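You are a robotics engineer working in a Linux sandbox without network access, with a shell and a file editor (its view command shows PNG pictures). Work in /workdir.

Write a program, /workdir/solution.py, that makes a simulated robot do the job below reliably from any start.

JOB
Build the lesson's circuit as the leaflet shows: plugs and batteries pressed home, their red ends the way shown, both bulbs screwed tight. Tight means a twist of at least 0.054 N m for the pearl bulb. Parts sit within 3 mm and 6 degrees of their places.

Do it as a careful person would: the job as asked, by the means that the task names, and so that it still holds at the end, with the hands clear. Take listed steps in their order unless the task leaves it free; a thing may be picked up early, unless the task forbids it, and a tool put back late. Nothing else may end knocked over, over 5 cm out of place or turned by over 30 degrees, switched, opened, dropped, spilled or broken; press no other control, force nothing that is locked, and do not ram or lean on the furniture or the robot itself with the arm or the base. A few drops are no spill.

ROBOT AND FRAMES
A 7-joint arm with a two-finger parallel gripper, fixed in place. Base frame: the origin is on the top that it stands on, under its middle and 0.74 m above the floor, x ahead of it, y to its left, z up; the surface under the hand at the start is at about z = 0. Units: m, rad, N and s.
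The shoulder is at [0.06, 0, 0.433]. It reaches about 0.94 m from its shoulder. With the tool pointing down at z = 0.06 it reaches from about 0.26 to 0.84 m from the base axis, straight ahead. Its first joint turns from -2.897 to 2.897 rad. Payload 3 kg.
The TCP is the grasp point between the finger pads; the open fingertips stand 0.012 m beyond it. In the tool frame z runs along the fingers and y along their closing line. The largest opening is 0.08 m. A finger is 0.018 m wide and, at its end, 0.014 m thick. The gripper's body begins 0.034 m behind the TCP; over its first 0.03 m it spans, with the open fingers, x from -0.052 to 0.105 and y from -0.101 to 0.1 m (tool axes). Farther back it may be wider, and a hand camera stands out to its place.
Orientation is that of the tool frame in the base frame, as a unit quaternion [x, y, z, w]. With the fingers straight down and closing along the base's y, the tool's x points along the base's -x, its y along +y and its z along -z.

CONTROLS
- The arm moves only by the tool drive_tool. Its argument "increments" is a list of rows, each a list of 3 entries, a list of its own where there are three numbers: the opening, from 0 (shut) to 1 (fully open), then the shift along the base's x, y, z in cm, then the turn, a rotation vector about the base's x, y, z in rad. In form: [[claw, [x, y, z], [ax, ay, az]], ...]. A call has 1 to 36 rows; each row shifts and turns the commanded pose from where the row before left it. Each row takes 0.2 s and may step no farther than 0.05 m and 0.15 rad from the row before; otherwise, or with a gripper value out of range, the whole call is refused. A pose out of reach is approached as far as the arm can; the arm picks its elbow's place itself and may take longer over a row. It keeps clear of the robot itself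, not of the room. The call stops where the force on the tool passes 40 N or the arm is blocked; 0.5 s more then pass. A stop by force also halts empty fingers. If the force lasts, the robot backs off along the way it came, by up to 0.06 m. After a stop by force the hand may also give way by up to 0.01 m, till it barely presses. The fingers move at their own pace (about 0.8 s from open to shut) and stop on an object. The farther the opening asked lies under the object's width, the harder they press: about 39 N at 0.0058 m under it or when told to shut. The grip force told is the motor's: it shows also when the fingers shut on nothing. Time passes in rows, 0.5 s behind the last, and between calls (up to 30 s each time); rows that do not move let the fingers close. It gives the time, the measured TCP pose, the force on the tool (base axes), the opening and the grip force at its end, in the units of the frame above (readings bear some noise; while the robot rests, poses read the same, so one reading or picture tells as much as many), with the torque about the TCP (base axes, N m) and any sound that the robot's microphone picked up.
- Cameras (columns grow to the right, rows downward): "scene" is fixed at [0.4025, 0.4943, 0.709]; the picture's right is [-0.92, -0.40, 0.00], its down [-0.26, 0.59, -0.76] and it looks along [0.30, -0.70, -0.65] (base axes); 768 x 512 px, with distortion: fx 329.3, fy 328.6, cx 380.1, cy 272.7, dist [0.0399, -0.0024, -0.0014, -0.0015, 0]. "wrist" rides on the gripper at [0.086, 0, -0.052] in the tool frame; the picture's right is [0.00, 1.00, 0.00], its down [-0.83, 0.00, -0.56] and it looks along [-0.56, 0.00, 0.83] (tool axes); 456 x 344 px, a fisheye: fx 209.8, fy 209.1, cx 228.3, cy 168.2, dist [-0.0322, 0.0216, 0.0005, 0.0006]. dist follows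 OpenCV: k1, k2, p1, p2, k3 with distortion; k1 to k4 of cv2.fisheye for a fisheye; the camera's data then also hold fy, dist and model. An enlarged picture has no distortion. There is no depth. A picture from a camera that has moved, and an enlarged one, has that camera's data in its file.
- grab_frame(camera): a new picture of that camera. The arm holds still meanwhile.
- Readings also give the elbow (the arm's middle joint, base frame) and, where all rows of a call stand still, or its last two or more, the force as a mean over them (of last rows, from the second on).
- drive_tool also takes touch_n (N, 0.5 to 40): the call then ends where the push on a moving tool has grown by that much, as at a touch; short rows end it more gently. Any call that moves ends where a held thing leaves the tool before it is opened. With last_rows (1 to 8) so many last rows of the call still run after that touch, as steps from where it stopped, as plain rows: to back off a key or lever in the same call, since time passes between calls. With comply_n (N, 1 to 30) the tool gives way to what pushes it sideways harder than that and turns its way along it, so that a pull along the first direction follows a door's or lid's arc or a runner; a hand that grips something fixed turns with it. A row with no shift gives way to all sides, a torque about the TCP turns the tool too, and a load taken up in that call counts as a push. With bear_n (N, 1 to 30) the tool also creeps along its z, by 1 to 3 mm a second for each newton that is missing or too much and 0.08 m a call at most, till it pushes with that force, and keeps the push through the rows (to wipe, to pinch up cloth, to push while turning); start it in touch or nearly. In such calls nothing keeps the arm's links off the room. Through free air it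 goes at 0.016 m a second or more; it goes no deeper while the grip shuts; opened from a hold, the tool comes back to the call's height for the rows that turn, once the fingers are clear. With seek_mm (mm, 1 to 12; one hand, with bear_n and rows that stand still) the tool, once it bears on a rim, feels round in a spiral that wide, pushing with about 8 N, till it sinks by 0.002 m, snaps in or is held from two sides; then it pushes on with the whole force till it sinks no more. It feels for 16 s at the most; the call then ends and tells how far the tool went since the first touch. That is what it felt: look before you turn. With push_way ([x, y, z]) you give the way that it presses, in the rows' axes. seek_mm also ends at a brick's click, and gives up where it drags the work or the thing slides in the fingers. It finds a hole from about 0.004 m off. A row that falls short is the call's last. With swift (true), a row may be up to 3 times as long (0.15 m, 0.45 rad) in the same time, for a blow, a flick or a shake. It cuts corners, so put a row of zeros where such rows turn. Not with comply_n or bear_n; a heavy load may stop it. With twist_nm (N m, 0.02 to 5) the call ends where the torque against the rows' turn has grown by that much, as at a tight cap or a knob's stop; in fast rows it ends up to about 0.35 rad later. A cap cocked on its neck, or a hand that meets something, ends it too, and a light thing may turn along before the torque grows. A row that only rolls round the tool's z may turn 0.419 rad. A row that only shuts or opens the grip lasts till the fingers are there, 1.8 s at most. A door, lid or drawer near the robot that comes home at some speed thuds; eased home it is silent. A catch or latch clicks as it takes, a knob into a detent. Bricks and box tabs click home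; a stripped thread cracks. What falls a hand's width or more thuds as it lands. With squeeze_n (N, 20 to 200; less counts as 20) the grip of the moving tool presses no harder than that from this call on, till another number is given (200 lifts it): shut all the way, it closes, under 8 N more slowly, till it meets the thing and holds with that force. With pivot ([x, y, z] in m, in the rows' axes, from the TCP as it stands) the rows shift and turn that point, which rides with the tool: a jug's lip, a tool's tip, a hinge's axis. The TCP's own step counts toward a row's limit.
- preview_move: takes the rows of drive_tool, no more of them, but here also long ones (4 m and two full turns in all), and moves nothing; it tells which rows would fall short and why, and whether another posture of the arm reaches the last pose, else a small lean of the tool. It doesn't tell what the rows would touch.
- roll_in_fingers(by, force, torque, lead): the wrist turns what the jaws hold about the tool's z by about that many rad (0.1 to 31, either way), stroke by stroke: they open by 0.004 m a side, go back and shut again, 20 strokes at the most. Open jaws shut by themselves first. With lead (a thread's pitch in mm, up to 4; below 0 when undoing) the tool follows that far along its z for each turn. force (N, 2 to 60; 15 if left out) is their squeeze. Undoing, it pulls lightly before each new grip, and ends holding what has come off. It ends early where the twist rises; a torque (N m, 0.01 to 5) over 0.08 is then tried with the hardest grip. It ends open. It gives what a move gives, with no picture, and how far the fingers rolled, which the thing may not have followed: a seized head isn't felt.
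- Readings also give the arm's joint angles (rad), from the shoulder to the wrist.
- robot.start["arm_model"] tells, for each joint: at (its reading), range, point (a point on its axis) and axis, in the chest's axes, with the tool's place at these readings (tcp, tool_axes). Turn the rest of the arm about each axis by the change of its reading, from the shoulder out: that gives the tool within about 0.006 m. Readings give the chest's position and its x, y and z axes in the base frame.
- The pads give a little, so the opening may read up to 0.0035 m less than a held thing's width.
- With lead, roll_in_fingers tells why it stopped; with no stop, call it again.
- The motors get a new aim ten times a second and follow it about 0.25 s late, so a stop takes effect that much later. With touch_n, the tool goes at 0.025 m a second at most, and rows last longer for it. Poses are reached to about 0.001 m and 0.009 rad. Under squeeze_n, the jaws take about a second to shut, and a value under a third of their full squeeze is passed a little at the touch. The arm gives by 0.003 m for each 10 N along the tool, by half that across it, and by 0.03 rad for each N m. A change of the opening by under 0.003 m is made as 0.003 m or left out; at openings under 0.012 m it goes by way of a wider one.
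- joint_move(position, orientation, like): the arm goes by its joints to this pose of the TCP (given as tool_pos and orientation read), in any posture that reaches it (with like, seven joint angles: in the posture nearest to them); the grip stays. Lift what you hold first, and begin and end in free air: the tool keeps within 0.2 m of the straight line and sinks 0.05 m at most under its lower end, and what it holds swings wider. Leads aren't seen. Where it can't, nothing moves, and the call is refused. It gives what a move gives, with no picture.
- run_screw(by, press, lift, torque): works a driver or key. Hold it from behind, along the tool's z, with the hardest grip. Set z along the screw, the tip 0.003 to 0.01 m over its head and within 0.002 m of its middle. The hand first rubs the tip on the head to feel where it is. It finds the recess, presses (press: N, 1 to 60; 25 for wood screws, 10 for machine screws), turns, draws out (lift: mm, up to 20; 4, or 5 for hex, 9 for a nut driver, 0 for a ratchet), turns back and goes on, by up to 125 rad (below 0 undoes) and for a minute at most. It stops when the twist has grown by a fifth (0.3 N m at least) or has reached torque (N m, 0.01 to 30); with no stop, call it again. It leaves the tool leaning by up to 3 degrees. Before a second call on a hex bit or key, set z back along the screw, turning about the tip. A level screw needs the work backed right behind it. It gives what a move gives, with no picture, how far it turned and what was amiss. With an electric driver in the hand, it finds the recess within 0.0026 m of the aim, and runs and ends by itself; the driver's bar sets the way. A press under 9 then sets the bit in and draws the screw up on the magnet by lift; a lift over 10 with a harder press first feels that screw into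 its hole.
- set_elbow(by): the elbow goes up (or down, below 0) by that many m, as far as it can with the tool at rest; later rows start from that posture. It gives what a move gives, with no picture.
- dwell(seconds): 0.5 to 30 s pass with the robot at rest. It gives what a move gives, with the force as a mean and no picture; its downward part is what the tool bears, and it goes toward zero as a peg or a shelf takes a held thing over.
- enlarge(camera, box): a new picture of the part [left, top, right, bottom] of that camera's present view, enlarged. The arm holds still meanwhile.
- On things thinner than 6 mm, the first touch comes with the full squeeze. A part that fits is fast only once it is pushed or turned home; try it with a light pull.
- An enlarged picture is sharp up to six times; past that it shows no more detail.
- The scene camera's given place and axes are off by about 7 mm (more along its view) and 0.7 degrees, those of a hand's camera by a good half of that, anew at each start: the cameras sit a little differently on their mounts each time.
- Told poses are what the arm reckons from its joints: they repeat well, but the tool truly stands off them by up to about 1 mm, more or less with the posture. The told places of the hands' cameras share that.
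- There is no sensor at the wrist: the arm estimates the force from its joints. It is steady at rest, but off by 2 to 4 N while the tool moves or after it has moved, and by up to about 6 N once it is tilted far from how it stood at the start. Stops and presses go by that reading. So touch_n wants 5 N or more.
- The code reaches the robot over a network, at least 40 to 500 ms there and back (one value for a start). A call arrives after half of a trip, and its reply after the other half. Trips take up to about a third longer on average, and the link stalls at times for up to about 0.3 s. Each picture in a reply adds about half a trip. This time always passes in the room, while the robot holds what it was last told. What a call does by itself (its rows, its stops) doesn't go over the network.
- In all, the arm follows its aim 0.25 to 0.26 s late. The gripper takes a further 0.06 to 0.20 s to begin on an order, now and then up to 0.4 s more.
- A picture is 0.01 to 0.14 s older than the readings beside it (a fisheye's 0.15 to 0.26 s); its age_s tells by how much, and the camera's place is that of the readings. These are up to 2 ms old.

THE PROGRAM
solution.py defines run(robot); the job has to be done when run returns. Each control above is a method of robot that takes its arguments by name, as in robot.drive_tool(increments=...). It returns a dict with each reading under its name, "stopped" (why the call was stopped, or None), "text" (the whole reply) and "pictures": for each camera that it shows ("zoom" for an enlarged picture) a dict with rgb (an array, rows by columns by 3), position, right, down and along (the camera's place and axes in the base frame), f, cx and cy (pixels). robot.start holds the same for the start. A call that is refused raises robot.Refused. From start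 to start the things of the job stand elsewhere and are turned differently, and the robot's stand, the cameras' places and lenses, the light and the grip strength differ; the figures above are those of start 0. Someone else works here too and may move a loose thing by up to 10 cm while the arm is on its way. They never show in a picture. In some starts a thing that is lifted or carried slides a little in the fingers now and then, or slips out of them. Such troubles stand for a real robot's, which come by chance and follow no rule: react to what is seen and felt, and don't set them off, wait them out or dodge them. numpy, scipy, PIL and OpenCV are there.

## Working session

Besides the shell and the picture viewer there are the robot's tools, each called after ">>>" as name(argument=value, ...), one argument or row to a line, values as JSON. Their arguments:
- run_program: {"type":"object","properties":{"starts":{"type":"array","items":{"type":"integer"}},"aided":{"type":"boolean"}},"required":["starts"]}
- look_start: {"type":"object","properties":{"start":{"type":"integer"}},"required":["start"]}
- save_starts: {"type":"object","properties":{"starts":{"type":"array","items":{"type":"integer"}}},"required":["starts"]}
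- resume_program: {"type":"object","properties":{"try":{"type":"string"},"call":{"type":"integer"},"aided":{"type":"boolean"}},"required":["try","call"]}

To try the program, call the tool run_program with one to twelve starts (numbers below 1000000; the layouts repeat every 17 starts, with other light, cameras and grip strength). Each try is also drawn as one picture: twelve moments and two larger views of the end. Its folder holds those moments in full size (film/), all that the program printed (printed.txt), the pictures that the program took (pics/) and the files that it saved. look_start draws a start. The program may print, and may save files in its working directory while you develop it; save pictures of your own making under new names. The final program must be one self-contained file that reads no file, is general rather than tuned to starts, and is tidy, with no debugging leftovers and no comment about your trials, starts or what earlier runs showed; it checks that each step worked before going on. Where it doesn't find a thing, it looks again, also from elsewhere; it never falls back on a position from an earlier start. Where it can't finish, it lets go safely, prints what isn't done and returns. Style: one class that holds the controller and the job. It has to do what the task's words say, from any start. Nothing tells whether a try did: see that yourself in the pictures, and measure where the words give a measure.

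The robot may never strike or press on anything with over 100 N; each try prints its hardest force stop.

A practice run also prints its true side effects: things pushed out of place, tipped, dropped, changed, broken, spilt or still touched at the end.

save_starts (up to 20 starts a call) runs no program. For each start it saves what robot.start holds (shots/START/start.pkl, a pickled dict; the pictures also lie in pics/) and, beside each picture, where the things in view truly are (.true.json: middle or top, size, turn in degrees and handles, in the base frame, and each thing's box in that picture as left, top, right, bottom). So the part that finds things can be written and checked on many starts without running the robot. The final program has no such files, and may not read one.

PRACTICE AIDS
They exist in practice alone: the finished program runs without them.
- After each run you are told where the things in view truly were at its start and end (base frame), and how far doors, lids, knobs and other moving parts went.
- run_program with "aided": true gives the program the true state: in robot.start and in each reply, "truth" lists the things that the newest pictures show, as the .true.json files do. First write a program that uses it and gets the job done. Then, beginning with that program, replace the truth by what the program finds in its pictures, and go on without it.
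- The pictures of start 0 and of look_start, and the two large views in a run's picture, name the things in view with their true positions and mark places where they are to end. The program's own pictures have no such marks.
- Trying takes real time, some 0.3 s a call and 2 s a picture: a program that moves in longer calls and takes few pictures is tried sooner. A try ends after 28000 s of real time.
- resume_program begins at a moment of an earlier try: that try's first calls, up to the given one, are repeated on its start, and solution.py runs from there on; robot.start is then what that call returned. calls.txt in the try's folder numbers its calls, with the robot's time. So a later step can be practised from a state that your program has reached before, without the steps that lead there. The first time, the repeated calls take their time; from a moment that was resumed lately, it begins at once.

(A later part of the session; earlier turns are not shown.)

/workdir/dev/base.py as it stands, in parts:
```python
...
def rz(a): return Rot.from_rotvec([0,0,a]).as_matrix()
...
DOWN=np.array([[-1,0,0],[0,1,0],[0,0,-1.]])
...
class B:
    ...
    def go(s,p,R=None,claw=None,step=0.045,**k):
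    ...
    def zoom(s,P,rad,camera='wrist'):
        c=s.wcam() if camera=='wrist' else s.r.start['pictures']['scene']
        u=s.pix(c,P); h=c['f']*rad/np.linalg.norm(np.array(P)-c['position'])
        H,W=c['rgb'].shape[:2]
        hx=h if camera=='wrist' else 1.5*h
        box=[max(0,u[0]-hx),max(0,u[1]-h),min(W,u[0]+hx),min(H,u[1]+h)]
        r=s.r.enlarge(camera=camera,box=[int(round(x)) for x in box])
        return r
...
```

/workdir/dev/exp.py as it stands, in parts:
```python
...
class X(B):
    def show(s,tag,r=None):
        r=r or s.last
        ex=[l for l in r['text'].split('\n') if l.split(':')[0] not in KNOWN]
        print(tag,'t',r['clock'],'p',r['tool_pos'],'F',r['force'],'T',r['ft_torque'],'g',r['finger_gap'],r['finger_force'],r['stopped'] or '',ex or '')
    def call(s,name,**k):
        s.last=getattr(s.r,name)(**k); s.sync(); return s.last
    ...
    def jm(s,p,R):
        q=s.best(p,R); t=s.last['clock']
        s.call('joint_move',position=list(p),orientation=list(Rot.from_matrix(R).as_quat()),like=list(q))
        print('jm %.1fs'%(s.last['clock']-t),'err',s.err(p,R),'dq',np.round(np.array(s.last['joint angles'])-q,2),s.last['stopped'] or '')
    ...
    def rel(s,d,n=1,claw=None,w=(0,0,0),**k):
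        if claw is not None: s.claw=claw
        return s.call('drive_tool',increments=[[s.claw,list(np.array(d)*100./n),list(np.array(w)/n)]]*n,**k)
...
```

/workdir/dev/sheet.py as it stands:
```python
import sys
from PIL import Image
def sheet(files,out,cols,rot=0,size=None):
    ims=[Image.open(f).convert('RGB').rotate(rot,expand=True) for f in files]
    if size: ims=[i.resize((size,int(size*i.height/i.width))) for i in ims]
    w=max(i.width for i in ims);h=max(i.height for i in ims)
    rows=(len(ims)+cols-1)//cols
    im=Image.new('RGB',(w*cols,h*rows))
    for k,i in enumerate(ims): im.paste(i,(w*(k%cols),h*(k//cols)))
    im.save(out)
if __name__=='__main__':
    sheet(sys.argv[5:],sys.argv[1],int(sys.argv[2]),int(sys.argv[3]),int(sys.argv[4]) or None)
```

```bash
cd /workdir; cat $(ls -d runs/* | tail -1)/printed.txt | cut -c1-220 | head -40
```

```text
jm 2.2s err [ 0.   0.4 -0.3 -4.   0.   0. ] dq [ 0.  0. -0. -0. -0.  0.  0.] 
jm 1.7s err [ 0.5  0.  -0.1  0.   2.   0. ] dq [-0.01  0.    0.01 -0.   -0.02  0.    0.01] 
jm 3.2s err [ 0.2 -0.1  0.4 -0.1 -4.   4.4] dq [-0.02 -0.    0.02 -0.    0.01 -0.01 -0.02] 
over [0, 0.0012, 0] t 13.3 p [0.3056, 0.2, 0.0598] F [0.6, -2.8, 0.1] T [0.29, 0.26, 0.07] g 0.0533 35.4  
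  touch t 14.8 p [0.3055, 0.2002, 0.0548] F [-2.6, -2.5, -0.1] T [0.23, -0.2, -0.05] g 0.0533 35.1 stopped in row 4: the force on the tool changed by as much as was asked; the commanded pose now lies on the row's line, a
jm 0.9s err [-0.2 -0.2 -0.2 -0.1 -2.   0.4] dq [-0.02  0.    0.02 -0.    0.02 -0.01 -0.02] 
over [0, 0.002, 0] t 17.5 p [0.3062, 0.1996, 0.0598] F [-0.4, -3.8, 0.6] T [0.39, 0.04, -0.08] g 0.0533 35.0  
  touch t 18.9 p [0.3061, 0.1996, 0.0558] F [-1.8, -1.7, -0.6] T [0.28, -0.03, -0.09] g 0.0533 35.1 stopped in row 4: the force on the tool changed by as much as was asked; the commanded pose now lies on the row's line, 
jm 0.9s err [-0.3 -0.3  0.1 -0.1 -2.   0.4] dq [-0.01  0.    0.01 -0.    0.02 -0.01 -0.02] 
over [0, 0.003, 0] t 21.7 p [0.3074, 0.1996, 0.06] F [-1.8, -1.6, 0.9] T [0.16, -0.1, 0.08] g 0.0533 35.1  
  touch t 23.0 p [0.3072, 0.1998, 0.0569] F [-0.5, -2.5, -1.4] T [0.34, 0.12, -0.02] g 0.0533 34.8 stopped in row 3: the force on the tool changed by as much as was asked; the commanded pose now lies on the row's line, a
jm 1.1s err [ 0.4 -0.1 -0.1 -0.1 -2.  -1.6] dq [-0.01  0.    0.01 -0.    0.01 -0.01 -0.01] 
over [0.002, 0, 0] t 26.1 p [0.3049, 0.1984, 0.0597] F [-0.7, -1.9, 0.0] T [0.24, -0.07, -0.01] g 0.0533 34.6  
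  touch t 27.5 p [0.3046, 0.1981, 0.0566] F [-1.6, -3.0, 3.1] T [0.2, 0.09, -0.08] g 0.0533 35.2 stopped in row 3: the force on the tool changed by as much as was asked; the commanded pose now lies on the row's line, as 
jm 1.0s err [ 0.2 -0.2 -0.1 -0.1 -2.  -1.6] dq [-0.02  0.    0.02 -0.01  0.02 -0.01 -0.02] 
in t 30.7 p [0.3053, 0.2002, 0.0448] F [2.8, -2.2, 0.6] T [0.28, 0.09, 0.07] g 0.0533 34.6  
down t 31.6 p [0.3053, 0.2002, 0.0443] F [3.1, -1.3, 1.7] T [0.33, 0.06, 0.08] g 0.0533 35.0  
down t 32.5 p [0.3052, 0.2002, 0.0436] F [3.3, -1.0, 2.2] T [0.32, 0.06, 0.11] g 0.0533 34.6  
down t 33.5 p [0.3052, 0.2002, 0.0426] F [2.4, 0.4, 3.2] T [0.19, -0.05, 0.05] g 0.0533 35.7  
down t 34.4 p [0.3051, 0.2001, 0.0418] F [3.3, -0.1, 3.0] T [0.28, 0.05, 0.04] g 0.0533 34.5  
down t 35.3 p [0.3051, 0.2001, 0.0415] F [2.2, 0.0, 3.9] T [0.25, -0.05, 0.12] g 0.0533 35.4  
down t 36.2 p [0.3051, 0.2001, 0.0415] F [0.8, 0.0, 5.8] T [0.08, -0.22, 0.11] g 0.0533 34.6  
down t 37.1 p [0.305, 0.2001, 0.0414] F [2.8, -1.1, 9.7] T [0.09, 0.29, 0.07] g 0.0533 35.4  
down t 38.0 p [0.305, 0.2001, 0.0413] F [0.9, 2.3, 9.2] T [0.15, -0.11, 0.09] g 0.0533 34.9  
down t 39.0 p [0.3051, 0.2003, 0.041] F [-2.1, -1.1, 14.0] T [0.21, 0.03, -0.01] g 0.0533 35.2  
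down t 39.9 p [0.305, 0.2003, 0.0408] F [-1.6, 1.6, 20.0] T [-0.34, 0.27, -0.05] g 0.0533 35.3  
down t 40.8 p [0.3049, 0.2003, 0.0407] F [-1.3, 1.3, 25.5] T [-0.36, 0.34, -0.17] g 0.0533 35.2  
down t 42.3 p [0.3043, 0.2002, 0.0408] F [1.3, -3.9, 3.1] T [0.63, 0.29, -0.05] g 0.0533 35.0  
down t 43.2 p [0.3044, 0.2002, 0.0408] F [0.5, -1.5, 7.4] T [0.21, 0.24, -0.08] g 0.0533 35.3  
down t 44.1 p [0.3044, 0.2003, 0.0408] F [0.5, -1.6, 8.6] T [0.32, -0.08, -0.11] g 0.0533 34.6  
down t 45.1 p [0.3047, 0.2002, 0.0409] F [-2.9, -0.5, 10.5] T [0.22, -0.02, 0.06] g 0.0533 35.3  
down t 46.0 p [0.3047, 0.2004, 0.0409] F [2.4, -3.9, 16.9] T [0.55, 0.04, -0.26] g 0.0533 34.6  
down t 46.9 p [0.3048, 0.2005, 0.0408] F [-2.7, -1.7, 16.9] T [0.01, 0.19, -0.15] g 0.0533 35.5  
down t 48.3 p [0.3043, 0.2002, 0.0408] F [-0.1, -1.7, 4.0] T [0.19, 0.1, 0.03] g 0.0533 35.4  
down t 49.4 p [0.3046, 0.2005, 0.0408] F [-2.6, -2.4, 7.9] T [0.19, 0.05, -0.05] g 0.0533 34.4  
down t 50.4 p [0.3045, 0.2005, 0.0408] F [1.8, -2.2, 6.1] T [0.3, 0.04, -0.05] g 0.0533 34.8  
down t 51.3 p [0.3047, 0.2005, 0.0408] F [-4.4, -3.1, 31.8] T [1.16, 0.49, -0.11] g 0.0533 34.9  
down t 52.2 p [0.3047, 0.2005, 0.0409] F [-6.8, 0.0, 17.0] T [-0.18, 0.13, -0.4] g 0.0533 35.2  
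relax t 53.1 p [0.3049, 0.2005, 0.0456] F [-1.6, -2.7, -2.3] T [0.24, -0.08, -0.17] g 0.0533 35.1  
up t 54.0 p [0.3047, 0.2002, 0.0471] F [-1.0, -2.1, -0.4] T [0.22, -0.09, -0.21] g 0.0533 34.9  
```

```bash
cd /workdir; cat dev/base.py dev/kin.py dev/exp.py > solution.py; cat >> solution.py <<'E'
def run(robot):
    b=X(robot)
    F=rz(np.radians(-93)); c=np.array([0.334,0.199,0])+F@[0.0007,-0.0006,0]
    FR=rz(np.radians(-3))
    U=np.array([0,0,1.])
    P=np.array([0.413,0.444,0.038]); R=DOWN
    b.go([b.p[0],b.p[1],0.38]); b.jm(P+U*0.3,R); b.jm(P+U*0.06,R); b.rel([0,0,-0.06],3,claw=0.85)
    b.rel([0,0,0],claw=0); b.rel([0,0,0.06],2)
    R=FR@DOWN; P=c+F@[-0.0875,-0.029,0.042]
    b.jm(P+U*0.03,R); b.rel([0,0,-0.022],3); b.show('in')
    for i in range(16):
        b.rel([0,0,-0.0015]); b.show('down')
        if b.last['force'][2]>25 or b.last['stopped']: break
    for i in range(14):
        b.rel([0,0,0.0015]); b.show('up')
        if b.p[2]>0.047: break
    b.rel([0,0,-0.006]); b.show('down')
    b.rel([0,0,0],8,bear_n=25); b.show('bear')
    b.rel([0,0,0],claw=0.85); b.show('open'); b.rel([0,0,0.05],2); r=b.zoom(P,0.045)
    print([t['centre'] for t in r['truth'] if 'resis' in t['name']])
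E
```

```text
(no output)
```

>>> run_program(
  starts=[1],
  aided=true,
)

```text
start 1: the program ran to its end; ended at 36 s after 31 calls; force stops 2, the hardest at 58 N; side effects: none; picture: runs/010_start1/film.png
truly, at the start (base frame, m): circuit panel middle [0.334, 0.199, 0.021], turned -93.0 degrees; push switch plug middle [0.35, 0.444, 0.029], turned -90.0 degrees; fuse plug middle [0.445, 0.606, 0.011], turned 143.0 degrees; link plug middle [0.202, 0.643, 0.011], turned -74.0 degrees; white lamp plug middle [0.348, -0.049, 0.03], turned -91.0 degrees; yellow lamp plug middle [0.221, -0.048, 0.03], turned -91.0 degrees; resistor plug middle [0.314, 0.635, 0.011], turned 23.0 degrees; diode plug middle [0.286, 0.444, 0.03], turned -90.0 degrees; link plug middle [0.35, 0.536, 0.025], turned -90.0 degrees; resistor plug middle [0.413, 0.444, 0.025], turned -90.0 degrees; buzzer plug middle [0.284, -0.049, 0.028], turned -91.0 degrees; link plug middle [0.413, 0.536, 0.025], turned -90.0 degrees; pearl bulb middle [0.283, -0.234, 0.007], turned -84.0 degrees; pearl bulb middle [0.381, -0.224, 0.007], turned 166.0 degrees; battery middle [0.347, -0.141, 0.029], turned -91.0 degrees; battery middle [0.411, -0.096, 0.029], turned -91.0 degrees
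truly, at the end (base frame, m): circuit panel middle [0.334, 0.199, 0.021], turned -93.0 degrees; push switch plug middle [0.35, 0.444, 0.029], turned -90.0 degrees; fuse plug middle [0.445, 0.606, 0.011], turned 143.0 degrees; link plug middle [0.202, 0.643, 0.011], turned -74.0 degrees; white lamp plug middle [0.348, -0.049, 0.03], turned -91.0 degrees; resistor plug middle [0.314, 0.635, 0.011], turned 23.0 degrees; diode plug middle [0.286, 0.444, 0.03], turned -90.0 degrees; link plug middle [0.35, 0.536, 0.025], turned -90.0 degrees; resistor plug middle [0.31, 0.289, 0.029], turned -93.0 degrees; buzzer plug middle [0.284, -0.049, 0.028], turned -91.0 degrees; link plug middle [0.413, 0.536, 0.025], turned -90.0 degrees; battery middle [0.411, -0.096, 0.029], turned -91.0 degrees; plug board middle [0.318, 0.49, 0.011], turned -90.0 degrees; circuit leaflet middle [0.578, 0.184, 0.133], turned -91.0 degrees; lamp board middle [0.316, -0.095, 0.013], turned -91.0 degrees
533 34.7  
down t 20.1 p [0.3096, 0.2882, 0.0425] F [-2.1, -3.2, 11.6] T [0.35, 0.01, 0.07] g 0.0533 34.6  ['heard: snap']
down t 21.0 p [0.3096, 0.2883, 0.0416] F [-0.6, -2.6, 13.1] T [0.12, 0.12, -0.08] g 0.0533 35.0  
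down t 21.9 p [0.3097, 0.2883, 0.0413] F [-2.3, -1.6, 15.0] T [0.68, -0.25, 0.17] g 0.0533 35.4  
down t 22.8 p [0.31, 0.2884, 0.0409] F [-1.8, -3.0, 15.9] T [0.68, -0.09, 0.11] g 0.0533 34.9  
down t 23.8 p [0.3099, 0.2884, 0.0407] F [-2.5, -4.3, 4.8] T [0.19, -0.05, -0.1] g 0.0533 34.6 stopped in row 1: the force on the tool passed its limit at 46 N (the readings are from after the stop); the commanded pose is now the measured one ['stops so far: 1, the hardest at 46 N', 'stopped in row 1: the force on the tool passed its limit at 46 N (the readings are from after the stop); the commanded pose is now the measured one']
up t 25.5 p [0.3099, 0.2884, 0.0408] F [-0.9, -2.8, -6.1] T [0.47, -0.11, -0.07] g 0.0533 34.4  ['stops so far: 1, the hardest at 46 N']
up t 26.4 p [0.3096, 0.2882, 0.0422] F [-0.4, -2.1, -11.4] T [0.2, -0.03, -0.12] g 0.0533 35.7  ['stops so far: 1, the hardest at 46 N']
up t 27.3 p [0.3098, 0.2881, 0.0433] F [-0.2, -2.5, -9.4] T [0.19, 0.03, -0.17] g 0.0533 34.6  ['stops so far: 1, the hardest at 46 N']
up t 28.2 p [0.3097, 0.2881, 0.0447] F [-1.7, -3.2, -10.4] T [0.19, -0.13, -0.21] g 0.0533 35.2  ['stops so far: 1, the hardest at 46 N']
up t 29.1 p [0.3099, 0.2879, 0.0457] F [-2.2, -4.4, -12.3] T [0.23, -0.17, -0.22] g 0.0533 34.8  ['stops so far: 1, the hardest at 46 N']
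up t 30.1 p [0.3099, 0.2877, 0.0479] F [-1.7, -6.2, -11.3] T [0.4, -0.03, -0.21] g 0.0533 34.8  ['stops so far: 1, the hardest at 46 N']
down t 31.0 p [0.3097, 0.2885, 0.0422] F [-3.5, -2.8, -6.7] T [0.03, -0.04, 0.03] g 0.0533 34.6  ['stops so far: 1, the hardest at 46 N']
bear t 32.4 p [0.3098, 0.2887, 0.0405] F [-0.1, -2.1, -2.7] T [0.14, 0.16, 0.07] g 0.0533 34.9 stopped in row 4: the force on the tool passed its limit at 58 N (the readings are from after the stop); the commanded pose is now the measured one ['mean force: [-5.64, -4.59, 11.81]', 'stops so far: 2, the hardest at 58 N', 'stopped in row 4: the force on the tool passed its limit at 58 N (the readings are from after the stop); the commanded pose is now the measured one']
open t 34.2 p [0.3096, 0.2884, 0.0396] F [-0.9, -2.9, -0.1] T [0.38, 0.06, 0.04] g 0.0683 0.1  ['mean force: [-0.6, -1.79, 0.01]', 'stops so far: 2, the hardest at 58 N']
[[0.314, 0.635, 0.011], [0.31, 0.289, 0.029]]
```

```bash
cd /workdir; cat $(ls -d runs/* | tail -1)/printed.txt | cut -c1-170 | head -20
```

```text
jm 2.3s err [ 0.   0.5 -0.5 -2.   0.   0. ] dq [ 0.01  0.   -0.01 -0.   -0.    0.    0.  ] 
jm 1.7s err [ 0.2 -0.2 -0.4  0.   2.   0. ] dq [-0.01  0.    0.01 -0.   -0.01  0.    0.01] 
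jm 2.1s err [-0.4 -0.8 -0.   2.1  1.9  0.4] dq [-0.01  0.    0.01  0.    0.01 -0.   -0.01] 
in t 12.7 p [0.3098, 0.2879, 0.0516] F [1.9, -0.7, 3.1] T [0.21, 0.14, -0.09] g 0.0533 35.1  
down t 13.6 p [0.3096, 0.288, 0.0512] F [1.0, -1.4, 6.4] T [0.22, 0.14, -0.04] g 0.0533 34.9  
down t 14.5 p [0.3096, 0.288, 0.0484] F [0.4, -0.7, 5.2] T [0.13, -0.05, -0.04] g 0.0533 35.3  
down t 15.5 p [0.3096, 0.288, 0.0479] F [0.2, -1.6, 7.1] T [0.21, -0.03, 0.01] g 0.0533 34.6  
down t 16.4 p [0.3096, 0.2881, 0.0471] F [-0.1, -1.5, 9.9] T [0.16, 0.0, 0.03] g 0.0533 34.6  
down t 17.3 p [0.3096, 0.2879, 0.0467] F [-0.8, -1.2, 13.5] T [0.08, 0.05, 0.05] g 0.0533 34.6  
down t 18.2 p [0.3096, 0.2879, 0.0462] F [-3.5, -2.6, 16.0] T [0.18, -0.1, 0.03] g 0.0533 34.7  
down t 19.1 p [0.3097, 0.2883, 0.0455] F [-4.0, -2.8, 17.2] T [0.19, -0.09, 0.06] g 0.0533 34.7  
down t 20.1 p [0.3096, 0.2882, 0.0425] F [-2.1, -3.2, 11.6] T [0.35, 0.01, 0.07] g 0.0533 34.6  ['heard: snap']
down t 21.0 p [0.3096, 0.2883, 0.0416] F [-0.6, -2.6, 13.1] T [0.12, 0.12, -0.08] g 0.0533 35.0  
down t 21.9 p [0.3097, 0.2883, 0.0413] F [-2.3, -1.6, 15.0] T [0.68, -0.25, 0.17] g 0.0533 35.4  
down t 22.8 p [0.31, 0.2884, 0.0409] F [-1.8, -3.0, 15.9] T [0.68, -0.09, 0.11] g 0.0533 34.9  
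down t 23.8 p [0.3099, 0.2884, 0.0407] F [-2.5, -4.3, 4.8] T [0.19, -0.05, -0.1] g 0.0533 34.6 stopped in row 1: the force on the tool passed its limit at 46 N (the readi
up t 25.5 p [0.3099, 0.2884, 0.0408] F [-0.9, -2.8, -6.1] T [0.47, -0.11, -0.07] g 0.0533 34.4  ['stops so far: 1, the hardest at 46 N']
up t 26.4 p [0.3096, 0.2882, 0.0422] F [-0.4, -2.1, -11.4] T [0.2, -0.03, -0.12] g 0.0533 35.7  ['stops so far: 1, the hardest at 46 N']
up t 27.3 p [0.3098, 0.2881, 0.0433] F [-0.2, -2.5, -9.4] T [0.19, 0.03, -0.17] g 0.0533 34.6  ['stops so far: 1, the hardest at 46 N']
up t 28.2 p [0.3097, 0.2881, 0.0447] F [-1.7, -3.2, -10.4] T [0.19, -0.13, -0.21] g 0.0533 35.2  ['stops so far: 1, the hardest at 46 N']
```

```bash
cd /workdir; sed -i "s/ex=\[l for l in r\['text'\].split('\\\\n') if l.split(':')\[0\] not in KNOWN\]/ex=[l[:150] for l in r['text'].split('\\\\n') if l.split(':')[0] not in KNOWN and not l.startswith('stop')]/; s/r\['stopped'\] or '',ex/(r['stopped'] or '')[:90],ex/" dev/exp.py; cat dev/base.py dev/kin.py dev/exp.py > solution.py; cat >> solution.py <<'E'
def run(robot):
    b=X(robot)
    U=np.array([0,0,1.])
    R=rz(np.pi/2)@DOWN
    P=np.array([0.35,-0.036,0.0355]); P[0]=0.286
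    R=rz(np.radians(100))@DOWN
    b.go([b.p[0],b.p[1],0.38]); b.jm([0.35,0,0.3],R); b.jm(P+U*0.06,R); b.rel([0,0,0],claw=0.4); b.rel([0,0,-0.06],6); b.show('at'); b.zoom(b.p,0.03)
    b.rel([0,0,0],claw=0,squeeze_n=20); b.show('shut'); b.rel([0,0,0.07],7); b.zoom(b.p,0.03)
    P=np.array([0.35,0.056,0.08])
    b.jm(P+U*0.01,R); b.rel([0,0,-0.01]); b.show('over'); b.zoom(b.p,0.03)
    for i in range(12):
        b.rel([0,0,-0.0015]); b.show('down')
        if b.last['force'][2]>6 or b.last['stopped']: break
    b.zoom(b.p,0.03)
    for i in range(6):
        b.call('roll_in_fingers',by=4.0,force=15,torque=0.06,lead=1.8); b.show('roll')
        r=b.zoom(b.p,0.03); print([(t['centre'],t['yaw'],t['tilt']) for t in r['truth'] if 'bulb' in t['name']])
    b.rel([0,0,0],claw=0.5); b.rel([0,0,0.05],2); r=b.zoom(P-U*0.02,0.03)
E
```

```text
(no output)
```

>>> run_program(
  starts=[16],
  aided=true,
)

```text
start 16: the program ran to its end; ended at 149 s after 35 calls; force stops 0; side effects: none; picture: runs/011_start16/film.png
truly, at the start (base frame, m): circuit panel middle [0.338, 0.293, 0.021], turned -92.0 degrees; push switch plug middle [0.343, 0.541, 0.029], turned -89.0 degrees; fuse plug middle [0.493, 0.602, 0.011], turned 104.0 degrees; link plug middle [0.285, 0.718, 0.011], turned 162.0 degrees; white lamp plug middle [0.35, 0.056, 0.03], turned -90.0 degrees; yellow lamp plug middle [0.223, 0.056, 0.03], turned -90.0 degrees; resistor plug middle [0.214, 0.708, 0.011], turned -8.0 degrees; diode plug middle [0.279, 0.541, 0.03], turned -89.0 degrees; link plug middle [0.423, 0.728, 0.011], turned -177.0 degrees; resistor plug middle [0.406, 0.542, 0.025], turned -89.0 degrees; buzzer plug middle [0.328, -0.135, 0.011], turned 31.0 degrees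; link plug middle [0.405, 0.634, 0.025], turned -89.0 degrees; pearl bulb middle [0.219, -0.14, 0.007], turned 58.0 degrees; pearl bulb middle [0.286, -0.036, 0.027], turned -180.0 degrees; battery middle [0.35, -0.036, 0.029], turned -90.0 degrees; battery middle [0.413, 0.01, 0.029], turned -90.0 degrees
truly, at the end (base frame, m): circuit panel middle [0.338, 0.293, 0.021], turned -92.0 degrees; push switch plug middle [0.343, 0.541, 0.029], turned -89.0 degrees; fuse plug middle [0.493, 0.602, 0.011], turned 104.0 degrees; link plug middle [0.285, 0.718, 0.011], turned 162.0 degrees; white lamp plug middle [0.35, 0.057, 0.03], turned -91.0 degrees; yellow lamp plug middle [0.223, 0.056, 0.03], turned -90.0 degrees; resistor plug middle [0.214, 0.708, 0.011], turned -8.0 degrees; diode plug middle [0.279, 0.541, 0.03], turned -89.0 degrees; link plug middle [0.423, 0.728, 0.011], turned -177.0 degrees; resistor plug middle [0.406, 0.542, 0.025], turned -89.0 degrees; buzzer plug middle [0.328, -0.135, 0.011], turned 31.0 degrees; link plug middle [0.405, 0.634, 0.025], turned -89.0 degrees; pearl bulb middle [0.219, -0.14, 0.007], turned 58.0 degrees; pearl bulb middle [0.35, 0.057, 0.057], turned -1.0 degrees; battery middle [0.35, -0.036, 0.029], turned -90.0 degrees; battery middle [0.413, 0.01, 0.029], turned -90.0 degrees
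.2  ['mean force: [0.69, -1.28, 2.91]']
jm 2.4s err [ 0.4 -0.2  0.1 -0.2  2.8  2.4] dq [-0.   -0.    0.    0.    0.02  0.   -0.02] 
over t 20.2 p [0.3502, 0.0557, 0.08] F [-0.3, -0.6, 3.0] T [-0.05, -0.06, -0.01] g 0.0151 16.3  
down t 21.9 p [0.3501, 0.056, 0.0789] F [-0.3, -0.5, 3.3] T [0.01, -0.15, -0.09] g 0.0151 16.3  
down t 23.1 p [0.3502, 0.056, 0.0769] F [0.0, -1.4, 1.6] T [0.07, -0.22, -0.08] g 0.0151 16.7  
down t 24.2 p [0.3502, 0.0559, 0.0759] F [-0.5, -1.6, 1.5] T [0.16, -0.4, -0.01] g 0.0151 16.3  
down t 25.3 p [0.35, 0.056, 0.0735] F [-1.4, -0.5, 0.3] T [0.11, -0.55, -0.04] g 0.0151 16.4  
down t 26.4 p [0.35, 0.056, 0.0728] F [-0.5, -0.2, 3.2] T [0.06, -0.28, -0.06] g 0.0151 16.0  
down t 27.5 p [0.3502, 0.0559, 0.071] F [0.0, -1.2, 1.3] T [0.09, -0.21, 0.04] g 0.0151 16.3  
down t 28.6 p [0.3501, 0.0561, 0.0704] F [-1.5, -1.4, 6.9] T [-0.03, -0.31, -0.04] g 0.0151 15.9  
roll t 48.0 p [0.3505, 0.0568, 0.0712] F [0.4, -1.0, 1.9] T [-0.32, 0.09, -0.12] g 0.0251 0.0  ['mean force: [0.37, -1.18, 1.82]', 'fingers rolled: 3.997', 'strokes: 3']
[([0.219, -0.14, 0.007], 58.0, 79), ([0.35, 0.056, 0.061], -50.0, 0)]
roll t 67.4 p [0.3515, 0.0561, 0.0705] F [-0.2, -1.2, 1.9] T [-0.02, -0.01, -0.1] g 0.0251 0.1  ['mean force: [-0.27, -1.23, 1.85]', 'fingers rolled: 3.997', 'strokes: 2']
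[([0.219, -0.14, 0.007], 58.0, 79), ([0.351, 0.056, 0.06], 82.0, 0)]
roll t 94.3 p [0.3503, 0.0563, 0.0706] F [-1.2, -0.3, 3.2] T [-0.21, -0.45, -0.14] g 0.0251 0.0  ['mean force: [-1.33, -0.43, 3.17]', 'fingers rolled: 3.997', 'strokes: 3']
[([0.219, -0.14, 0.007], 58.0, 79), ([0.35, 0.056, 0.058], -148.0, 0)]
roll t 120.3 p [0.3504, 0.0561, 0.0698] F [1.3, -2.4, 0.4] T [0.11, -0.09, -0.07] g 0.0251 0.2 the twist at the wrist rose to the torque asked for ['mean force: [1.3, -2.37, 0.41]', 'fingers rolled: 3.002', 'strokes: 4']
[([0.219, -0.14, 0.007], 58.0, 79), ([0.35, 0.056, 0.057], 7.0, 0)]
roll t 132.6 p [0.3502, 0.0561, 0.0697] F [-1.4, -1.6, 1.7] T [0.06, -0.22, 0.01] g 0.0251 0.1 the twist at the wrist rose to the torque asked for ['mean force: [-1.43, -1.54, 1.72]', 'fingers rolled: 0.035', 'strokes: 2']
[([0.219, -0.14, 0.007], 58.0, 79), ([0.35, 0.056, 0.057], 1.0, 0)]
roll t 145.0 p [0.3502, 0.0563, 0.0698] F [0.2, -0.1, 2.0] T [-0.08, -0.23, -0.15] g 0.0254 0.0 the twist at the wrist rose to the torque asked for ['mean force: [0.13, -0.04, 2.05]', 'fingers rolled: 0.035', 'strokes: 2']
[([0.219, -0.14, 0.007], 58.0, 79), ([0.35, 0.057, 0.057], -1.0, 0)]
```

```bash
cd /workdir; R=$(ls -d runs/* | tail -1); cat $R/printed.txt | cut -c1-330 | head -40;  python3 dev/sheet.py pics/a.png 6 180 250 $R/pics/*zoom.png
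```

```text
jm 2.9s err [-0.2  0.3 -0.4  0.2 -2.8  2.4] dq [-0.03  0.05  0.03  0.01  0.04 -0.05 -0.03] 
jm 3.5s err [-0.5 -0.3  0.1 -5.4 -3.3 -3.2] dq [-0.02 -0.    0.02  0.01  0.01  0.01 -0.01] 
at t 11.2 p [0.2863, -0.0362, 0.0358] F [0.7, -1.3, 2.9] T [-0.15, -0.14, -0.07] g 0.0324 0.0  
shut t 14.3 p [0.2862, -0.0361, 0.036] F [0.6, -1.3, 2.9] T [-0.15, -0.14, -0.07] g 0.0151 16.2  ['mean force: [0.69, -1.28, 2.91]']
jm 2.4s err [ 0.4 -0.2  0.1 -0.2  2.8  2.4] dq [-0.   -0.    0.    0.    0.02  0.   -0.02] 
over t 20.2 p [0.3502, 0.0557, 0.08] F [-0.3, -0.6, 3.0] T [-0.05, -0.06, -0.01] g 0.0151 16.3  
down t 21.9 p [0.3501, 0.056, 0.0789] F [-0.3, -0.5, 3.3] T [0.01, -0.15, -0.09] g 0.0151 16.3  
down t 23.1 p [0.3502, 0.056, 0.0769] F [0.0, -1.4, 1.6] T [0.07, -0.22, -0.08] g 0.0151 16.7  
down t 24.2 p [0.3502, 0.0559, 0.0759] F [-0.5, -1.6, 1.5] T [0.16, -0.4, -0.01] g 0.0151 16.3  
down t 25.3 p [0.35, 0.056, 0.0735] F [-1.4, -0.5, 0.3] T [0.11, -0.55, -0.04] g 0.0151 16.4  
down t 26.4 p [0.35, 0.056, 0.0728] F [-0.5, -0.2, 3.2] T [0.06, -0.28, -0.06] g 0.0151 16.0  
down t 27.5 p [0.3502, 0.0559, 0.071] F [0.0, -1.2, 1.3] T [0.09, -0.21, 0.04] g 0.0151 16.3  
down t 28.6 p [0.3501, 0.0561, 0.0704] F [-1.5, -1.4, 6.9] T [-0.03, -0.31, -0.04] g 0.0151 15.9  
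roll t 48.0 p [0.3505, 0.0568, 0.0712] F [0.4, -1.0, 1.9] T [-0.32, 0.09, -0.12] g 0.0251 0.0  ['mean force: [0.37, -1.18, 1.82]', 'fingers rolled: 3.997', 'strokes: 3']
[([0.219, -0.14, 0.007], 58.0, 79), ([0.35, 0.056, 0.061], -50.0, 0)]
roll t 67.4 p [0.3515, 0.0561, 0.0705] F [-0.2, -1.2, 1.9] T [-0.02, -0.01, -0.1] g 0.0251 0.1  ['mean force: [-0.27, -1.23, 1.85]', 'fingers rolled: 3.997', 'strokes: 2']
[([0.219, -0.14, 0.007], 58.0, 79), ([0.351, 0.056, 0.06], 82.0, 0)]
roll t 94.3 p [0.3503, 0.0563, 0.0706] F [-1.2, -0.3, 3.2] T [-0.21, -0.45, -0.14] g 0.0251 0.0  ['mean force: [-1.33, -0.43, 3.17]', 'fingers rolled: 3.997', 'strokes: 3']
[([0.219, -0.14, 0.007], 58.0, 79), ([0.35, 0.056, 0.058], -148.0, 0)]
roll t 120.3 p [0.3504, 0.0561, 0.0698] F [1.3, -2.4, 0.4] T [0.11, -0.09, -0.07] g 0.0251 0.2 the twist at the wrist rose to the torque asked for ['mean force: [1.3, -2.37, 0.41]', 'fingers rolled: 3.002', 'strokes: 4']
[([0.219, -0.14, 0.007], 58.0, 79), ([0.35, 0.056, 0.057], 7.0, 0)]
roll t 132.6 p [0.3502, 0.0561, 0.0697] F [-1.4, -1.6, 1.7] T [0.06, -0.22, 0.01] g 0.0251 0.1 the twist at the wrist rose to the torque asked for ['mean force: [-1.43, -1.54, 1.72]', 'fingers rolled: 0.035', 'strokes: 2']
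[([0.219, -0.14, 0.007], 58.0, 79), ([0.35, 0.056, 0.057], 1.0, 0)]
roll t 145.0 p [0.3502, 0.0563, 0.0698] F [0.2, -0.1, 2.0] T [-0.08, -0.23, -0.15] g 0.0254 0.0 the twist at the wrist rose to the torque asked for ['mean force: [0.13, -0.04, 2.05]', 'fingers rolled: 0.035', 'strokes: 2']
[([0.219, -0.14, 0.007], 58.0, 79), ([0.35, 0.057, 0.057], -1.0, 0)]
```

View /workdir/pics/a.png

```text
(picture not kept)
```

```bash
cd /workdir; cat dev/base.py dev/kin.py dev/exp.py > solution.py; cat >> solution.py <<'E'
U=np.array([0,0,1.])
def tiltpick(b):
    an=np.radians(-74); x=np.array([np.cos(an),np.sin(an),0]); a=np.cross(x,U)
    print(a)
    C=np.array([0.202,0.643,0.011])+0.0075*a
    back=(a+U)/2**.5
    z=-back; xt=(U-a)/2**.5; R=np.column_stack([xt,np.cross(z,xt),z])
    P=C+0.0078*back
    b.go([b.p[0],b.p[1],0.38]); b.jm([0.3,0.45,0.3],DOWN); b.jm(P+U*0.08,R); b.rel([0,0,-0.06],3,claw=0.9); b.rel([0,0,-0.02],4); b.show('at'); b.zoom(b.p,0.045); b.zoom(b.p,0.1,'scene')
    b.rel([0,0,0],claw=0); b.show('shut'); b.rel([0,0,0.1],4); b.zoom(b.p,0.045)
    a2=np.array([-1.,0,0]); back=(a2+U)/2**.5; z=-back; xt=(a2-U)/2**.5; R=np.column_stack([xt,np.cross(z,xt),z])
    P=np.array([0.223,0.536,0.032])+0.0078*back
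    b.jm(P+U*0.07,R); b.rel([0,0,-0.05],4); b.show('over'); b.zoom(b.p,0.045); b.zoom(b.p,0.1,'scene')
    for i in range(9):
        b.rel([0,0,-0.002]); b.show('down')
        if b.last['force'][2]>10 or b.last['stopped']: break
    b.zoom(b.p,0.045); b.zoom(b.p,0.1,'scene')
    b.rel([0,0,0],claw=0.9); b.rel([0,0,0.06],3); b.zoom(P,0.045)
def bulb(b):
    P=np.array([0.286,-0.036,0.0355])
    R=rz(np.radians(100))@DOWN
    b.go([b.p[0],b.p[1],0.38]); b.jm([0.35,0,0.3],R); b.jm(P+U*0.06,R); b.rel([0,0,0],claw=0.4); b.rel([0,0,-0.06],6)
    b.rel([0,0,0],claw=0,squeeze_n=20); b.rel([0,0,0.07],7)
    P=np.array([0.35,0.056,0.08])
    b.jm(P+U*0.01,R); b.rel([0,0,-0.01]); b.rel([0,0,-0.0105],5); b.show('in')
    b.call('roll_in_fingers',by=20.0,force=15,torque=0.04,lead=1.8); b.show('roll')
    for tq in (0.04,0.05,0.06,0.07,0.08,0.08,0.08,0.1,0.13,0.16,0.2,0.3,0.4):
        b.call('roll_in_fingers',by=1.5,force=20,torque=tq,lead=1.8)
        r=b.zoom(b.p,0.03); print(tq,b.last['stopped'],b.last['fingers rolled'],b.last.get('heard'),[(t['centre'][2],t['yaw']) for t in r['truth'] if t['name'] in('pearl bulb','white lamp plug') and t['centre'][2]>0.02])
def run(robot):
    b=X(robot)
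    (tiltpick if b.p[1]<0.1 else bulb)(b)
E
```

```text
(no output)
```

>>> run_program(
  starts=[1,16],
  aided=true,
)

```text
start 1: the program crashed; ended at 14 s after 11 calls; force stops 0; side effects: cb link0 is still touched; picture: runs/012_start1/film.png
truly, at the start (base frame, m): circuit panel middle [0.334, 0.199, 0.021], turned -93.0 degrees; push switch plug middle [0.35, 0.444, 0.029], turned -90.0 degrees; fuse plug middle [0.445, 0.606, 0.011], turned 143.0 degrees; link plug middle [0.202, 0.643, 0.011], turned -74.0 degrees; white lamp plug middle [0.348, -0.049, 0.03], turned -91.0 degrees; yellow lamp plug middle [0.221, -0.048, 0.03], turned -91.0 degrees; resistor plug middle [0.314, 0.635, 0.011], turned 23.0 degrees; diode plug middle [0.286, 0.444, 0.03], turned -90.0 degrees; link plug middle [0.35, 0.536, 0.025], turned -90.0 degrees; resistor plug middle [0.413, 0.444, 0.025], turned -90.0 degrees; buzzer plug middle [0.284, -0.049, 0.028], turned -91.0 degrees; link plug middle [0.413, 0.536, 0.025], turned -90.0 degrees; pearl bulb middle [0.283, -0.234, 0.007], turned -84.0 degrees; pearl bulb middle [0.381, -0.224, 0.007], turned 166.0 degrees; battery middle [0.347, -0.141, 0.029], turned -91.0 degrees; battery middle [0.411, -0.096, 0.029], turned -91.0 degrees
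truly, at the end (base frame, m): circuit panel middle [0.334, 0.199, 0.021], turned -93.0 degrees; push switch plug middle [0.35, 0.444, 0.029], turned -90.0 degrees; fuse plug middle [0.445, 0.606, 0.011], turned 143.0 degrees; link plug middle [0.203, 0.643, 0.11], turned -74.0 degrees; white lamp plug middle [0.348, -0.049, 0.03], turned -91.0 degrees; yellow lamp plug middle [0.221, -0.048, 0.03], turned -91.0 degrees; resistor plug middle [0.314, 0.635, 0.011], turned 23.0 degrees; diode plug middle [0.286, 0.444, 0.03], turned -90.0 degrees; link plug middle [0.35, 0.536, 0.025], turned -90.0 degrees; resistor plug middle [0.413, 0.444, 0.025], turned -90.0 degrees; buzzer plug middle [0.284, -0.049, 0.028], turned -91.0 degrees; link plug middle [0.413, 0.536, 0.025], turned -90.0 degrees; pearl bulb middle [0.283, -0.234, 0.007], turned -84.0 degrees; battery middle [0.347, -0.141, 0.029], turned -91.0 degrees; battery middle [0.411, -0.096, 0.029], turned -91.0 degrees; orange t-shirt middle [0.288, 0.807, 0.026], its own corners (two of the hem, then the upper outer ends) [[0.233, 0.784, 0.006], [0.259, 0.831, 0.002], [0.297, 0.773, 0.001], [0.287, 0.953, 0.007]], the middle of its top edge [0.328, 0.845, 0.002], 20% lying open
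[-0.9613 -0.2756  0.    ]
jm 2.4s err [ 0.1  0.7  0.1 -2.   0.   0. ] dq [ 0.04  0.   -0.04 -0.    0.    0.   -0.  ] 
jm 3.4s err [-0.5  0.1  0.1 -2.9  1.5 -0.1] dq [-0.02 -0.    0.03 -0.   -0.02  0.02  0.  ] 
at t 9.7 p [0.1897, 0.6408, 0.0231] F [-0.2, -2.3, 17.0] T [-0.56, 0.01, 0.24] g 0.0722 0.7  
shut t 12.1 p [0.1891, 0.6394, 0.0181] F [-3.2, -6.5, 7.7] T [0.28, -0.1, 0.37] g 0.0536 34.8  ['mean force: [-2.51, -4.74, 9.1]']
Traceback (most recent call last):
  File "solution.py", line 158, in run
    (tiltpick if b.p[1]<0.1 else bulb)(b)
    ~~~~~~~~~~~~~~~~~~~~~~~~~~~~~~~~~~^^^
  File "solution.py", line 139, in tiltpick
    b.jm(P+U*0.07,R); b.rel([0,0,-0.05],4); b.show('over'); b.zoom(b.p,0.045); b.zoom(b.p,0.1,'scene')
    ~~~~^^^^^^^^^^^^
  File "solution.py", line 111, in jm
    s.call('joint_move',position=list(p),orientation=list(Rot.from_matrix(R).as_quat()),like=list(q))
    ~~~~~~^^^^^^^^^^^^^^^^^^^^^^^^^^^^^^^^^^^^^^^^^^^^^^^^^^^^^^^^^^^^^^^^^^^^^^^^^^^^^^^^^^^^^^^^^^^
  File "solution.py", line 103, in call
    s.last=getattr(s.r,name)(**k); s.sync(); return s.last
           ~~~~~~~~~~~~~~~~~^^^^^
Refused: it found no way there; nothing moved

start 16: the program ran to its end; ended at 293 s after 37 calls; force stops 0; side effects: none; picture: runs/012_start16/film.png
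truly, at the start (base frame, m): circuit panel middle [0.338, 0.293, 0.021], turned -92.0 degrees; push switch plug middle [0.343, 0.541, 0.029], turned -89.0 degrees; fuse plug middle [0.493, 0.602, 0.011], turned 104.0 degrees; link plug middle [0.285, 0.718, 0.011], turned 162.0 degrees; white lamp plug middle [0.35, 0.056, 0.03], turned -90.0 degrees; yellow lamp plug middle [0.223, 0.056, 0.03], turned -90.0 degrees; resistor plug middle [0.214, 0.708, 0.011], turned -8.0 degrees; diode plug middle [0.279, 0.541, 0.03], turned -89.0 degrees; link plug middle [0.423, 0.728, 0.011], turned -177.0 degrees; resistor plug middle [0.406, 0.542, 0.025], turned -89.0 degrees; buzzer plug middle [0.328, -0.135, 0.011], turned 31.0 degrees; link plug middle [0.405, 0.634, 0.025], turned -89.0 degrees; pearl bulb middle [0.219, -0.14, 0.007], turned 58.0 degrees; pearl bulb middle [0.286, -0.036, 0.027], turned -180.0 degrees; battery middle [0.35, -0.036, 0.029], turned -90.0 degrees; battery middle [0.413, 0.01, 0.029], turned -90.0 degrees
truly, at the end (base frame, m): circuit panel middle [0.338, 0.293, 0.021], turned -92.0 degrees; push switch plug middle [0.343, 0.541, 0.029], turned -89.0 degrees; fuse plug middle [0.493, 0.602, 0.011], turned 104.0 degrees; link plug middle [0.285, 0.718, 0.011], turned 162.0 degrees; white lamp plug middle [0.35, 0.056, 0.03], turned -92.0 degrees; yellow lamp plug middle [0.223, 0.056, 0.03], turned -90.0 degrees; resistor plug middle [0.214, 0.708, 0.011], turned -8.0 degrees; diode plug middle [0.279, 0.541, 0.03], turned -89.0 degrees; link plug middle [0.423, 0.728, 0.011], turned -177.0 degrees; resistor plug middle [0.406, 0.542, 0.025], turned -89.0 degrees; buzzer plug middle [0.328, -0.135, 0.011], turned 31.0 degrees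; link plug middle [0.405, 0.634, 0.025], turned -89.0 degrees; pearl bulb middle [0.219, -0.14, 0.007], turned 58.0 degrees; pearl bulb middle [0.35, 0.056, 0.057], turned -2.0 degrees; battery middle [0.35, -0.037, 0.029], turned -90.0 degrees; battery middle [0.413, 0.009, 0.029], turned -90.0 degrees
jm 2.9s err [-0.2  0.3 -0.4  0.2 -2.8  2.4] dq [-0.03  0.05  0.03  0.01  0.04 -0.05 -0.03] 
jm 3.5s err [-0.5 -0.3  0.1 -5.4 -3.3 -3.2] dq [-0.02 -0.    0.02  0.01  0.01  0.01 -0.01] 
jm 1.8s err [ 0.  -0.4  0.2 -1.  -4.3  2.4] dq [-0.03  0.    0.03  0.   -0.02  0.01  0.01] 
in t 21.3 p [0.3495, 0.0561, 0.0703] F [-0.5, -0.4, 8.2] T [-0.1, -0.01, 0.02] g 0.0151 13.7  
roll t 95.6 p [0.3496, 0.0556, 0.0691] F [-0.5, -0.9, 0.7] T [-0.08, -0.21, -0.06] g 0.0251 0.1  ['mean force: [-0.35, -0.83, 0.75]', 'fingers rolled: 12.409', 'strokes: 9']
0.04 None 1.501 None [(0.03, -93.0), (0.058, 103.0)]
0.05 None 1.501 None [(0.03, -93.0), (0.057, 18.0)]
0.06 the twist at the wrist rose to the torque asked for 0.035 None [(0.03, -89.0), (0.057, 7.0)]
0.07 the twist at the wrist rose to the torque asked for 0.035 None [(0.03, -89.0), (0.057, 1.0)]
0.08 the twist at the wrist rose to the torque asked for 0.14 None [(0.03, -90.0), (0.057, 0.0)]
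0.08 the twist at the wrist rose to the torque asked for 0.035 None [(0.03, -90.0), (0.057, 0.0)]
0.08 the twist at the wrist rose to the torque asked for 0.035 None [(0.03, -90.0), (0.057, 0.0)]
0.1 the twist at the wrist rose to the torque asked for 0.157 None [(0.03, -91.0), (0.057, -1.0)]
0.13 the twist at the wrist rose to the torque asked for 0.157 None [(0.03, -89.0), (0.057, 1.0)]
0.16 the twist at the wrist rose to the torque asked for 0.506 None [(0.03, -91.0), (0.057, -1.0)]
0.2 None 1.501 None [(0.03, -93.0), (0.057, -3.0)]
0.3 None 1.501 None [(0.03, -93.0), (0.057, -3.0)]
0.4 None 1.501 None [(0.03, -92.0), (0.057, -2.0)]
```

```bash
cd /workdir; R=$(ls -d runs/*start1 | tail -1); cat $R/printed.txt | cut -c1-130 | head -8;  python3 dev/sheet.py pics/a.png 4 0 380 $R/pics/*zoom.png
```

```text
[-0.9613 -0.2756  0.    ]
jm 2.4s err [ 0.1  0.7  0.1 -2.   0.   0. ] dq [ 0.04  0.   -0.04 -0.    0.    0.   -0.  ] 
jm 3.4s err [-0.5  0.1  0.1 -2.9  1.5 -0.1] dq [-0.02 -0.    0.03 -0.   -0.02  0.02  0.  ] 
at t 9.7 p [0.1897, 0.6408, 0.0231] F [-0.2, -2.3, 17.0] T [-0.56, 0.01, 0.24] g 0.0722 0.7  
shut t 12.1 p [0.1891, 0.6394, 0.0181] F [-3.2, -6.5, 7.7] T [0.28, -0.1, 0.37] g 0.0536 34.8  ['mean force: [-2.51, -4.74, 9.1]']
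Traceback (most recent call last):
```

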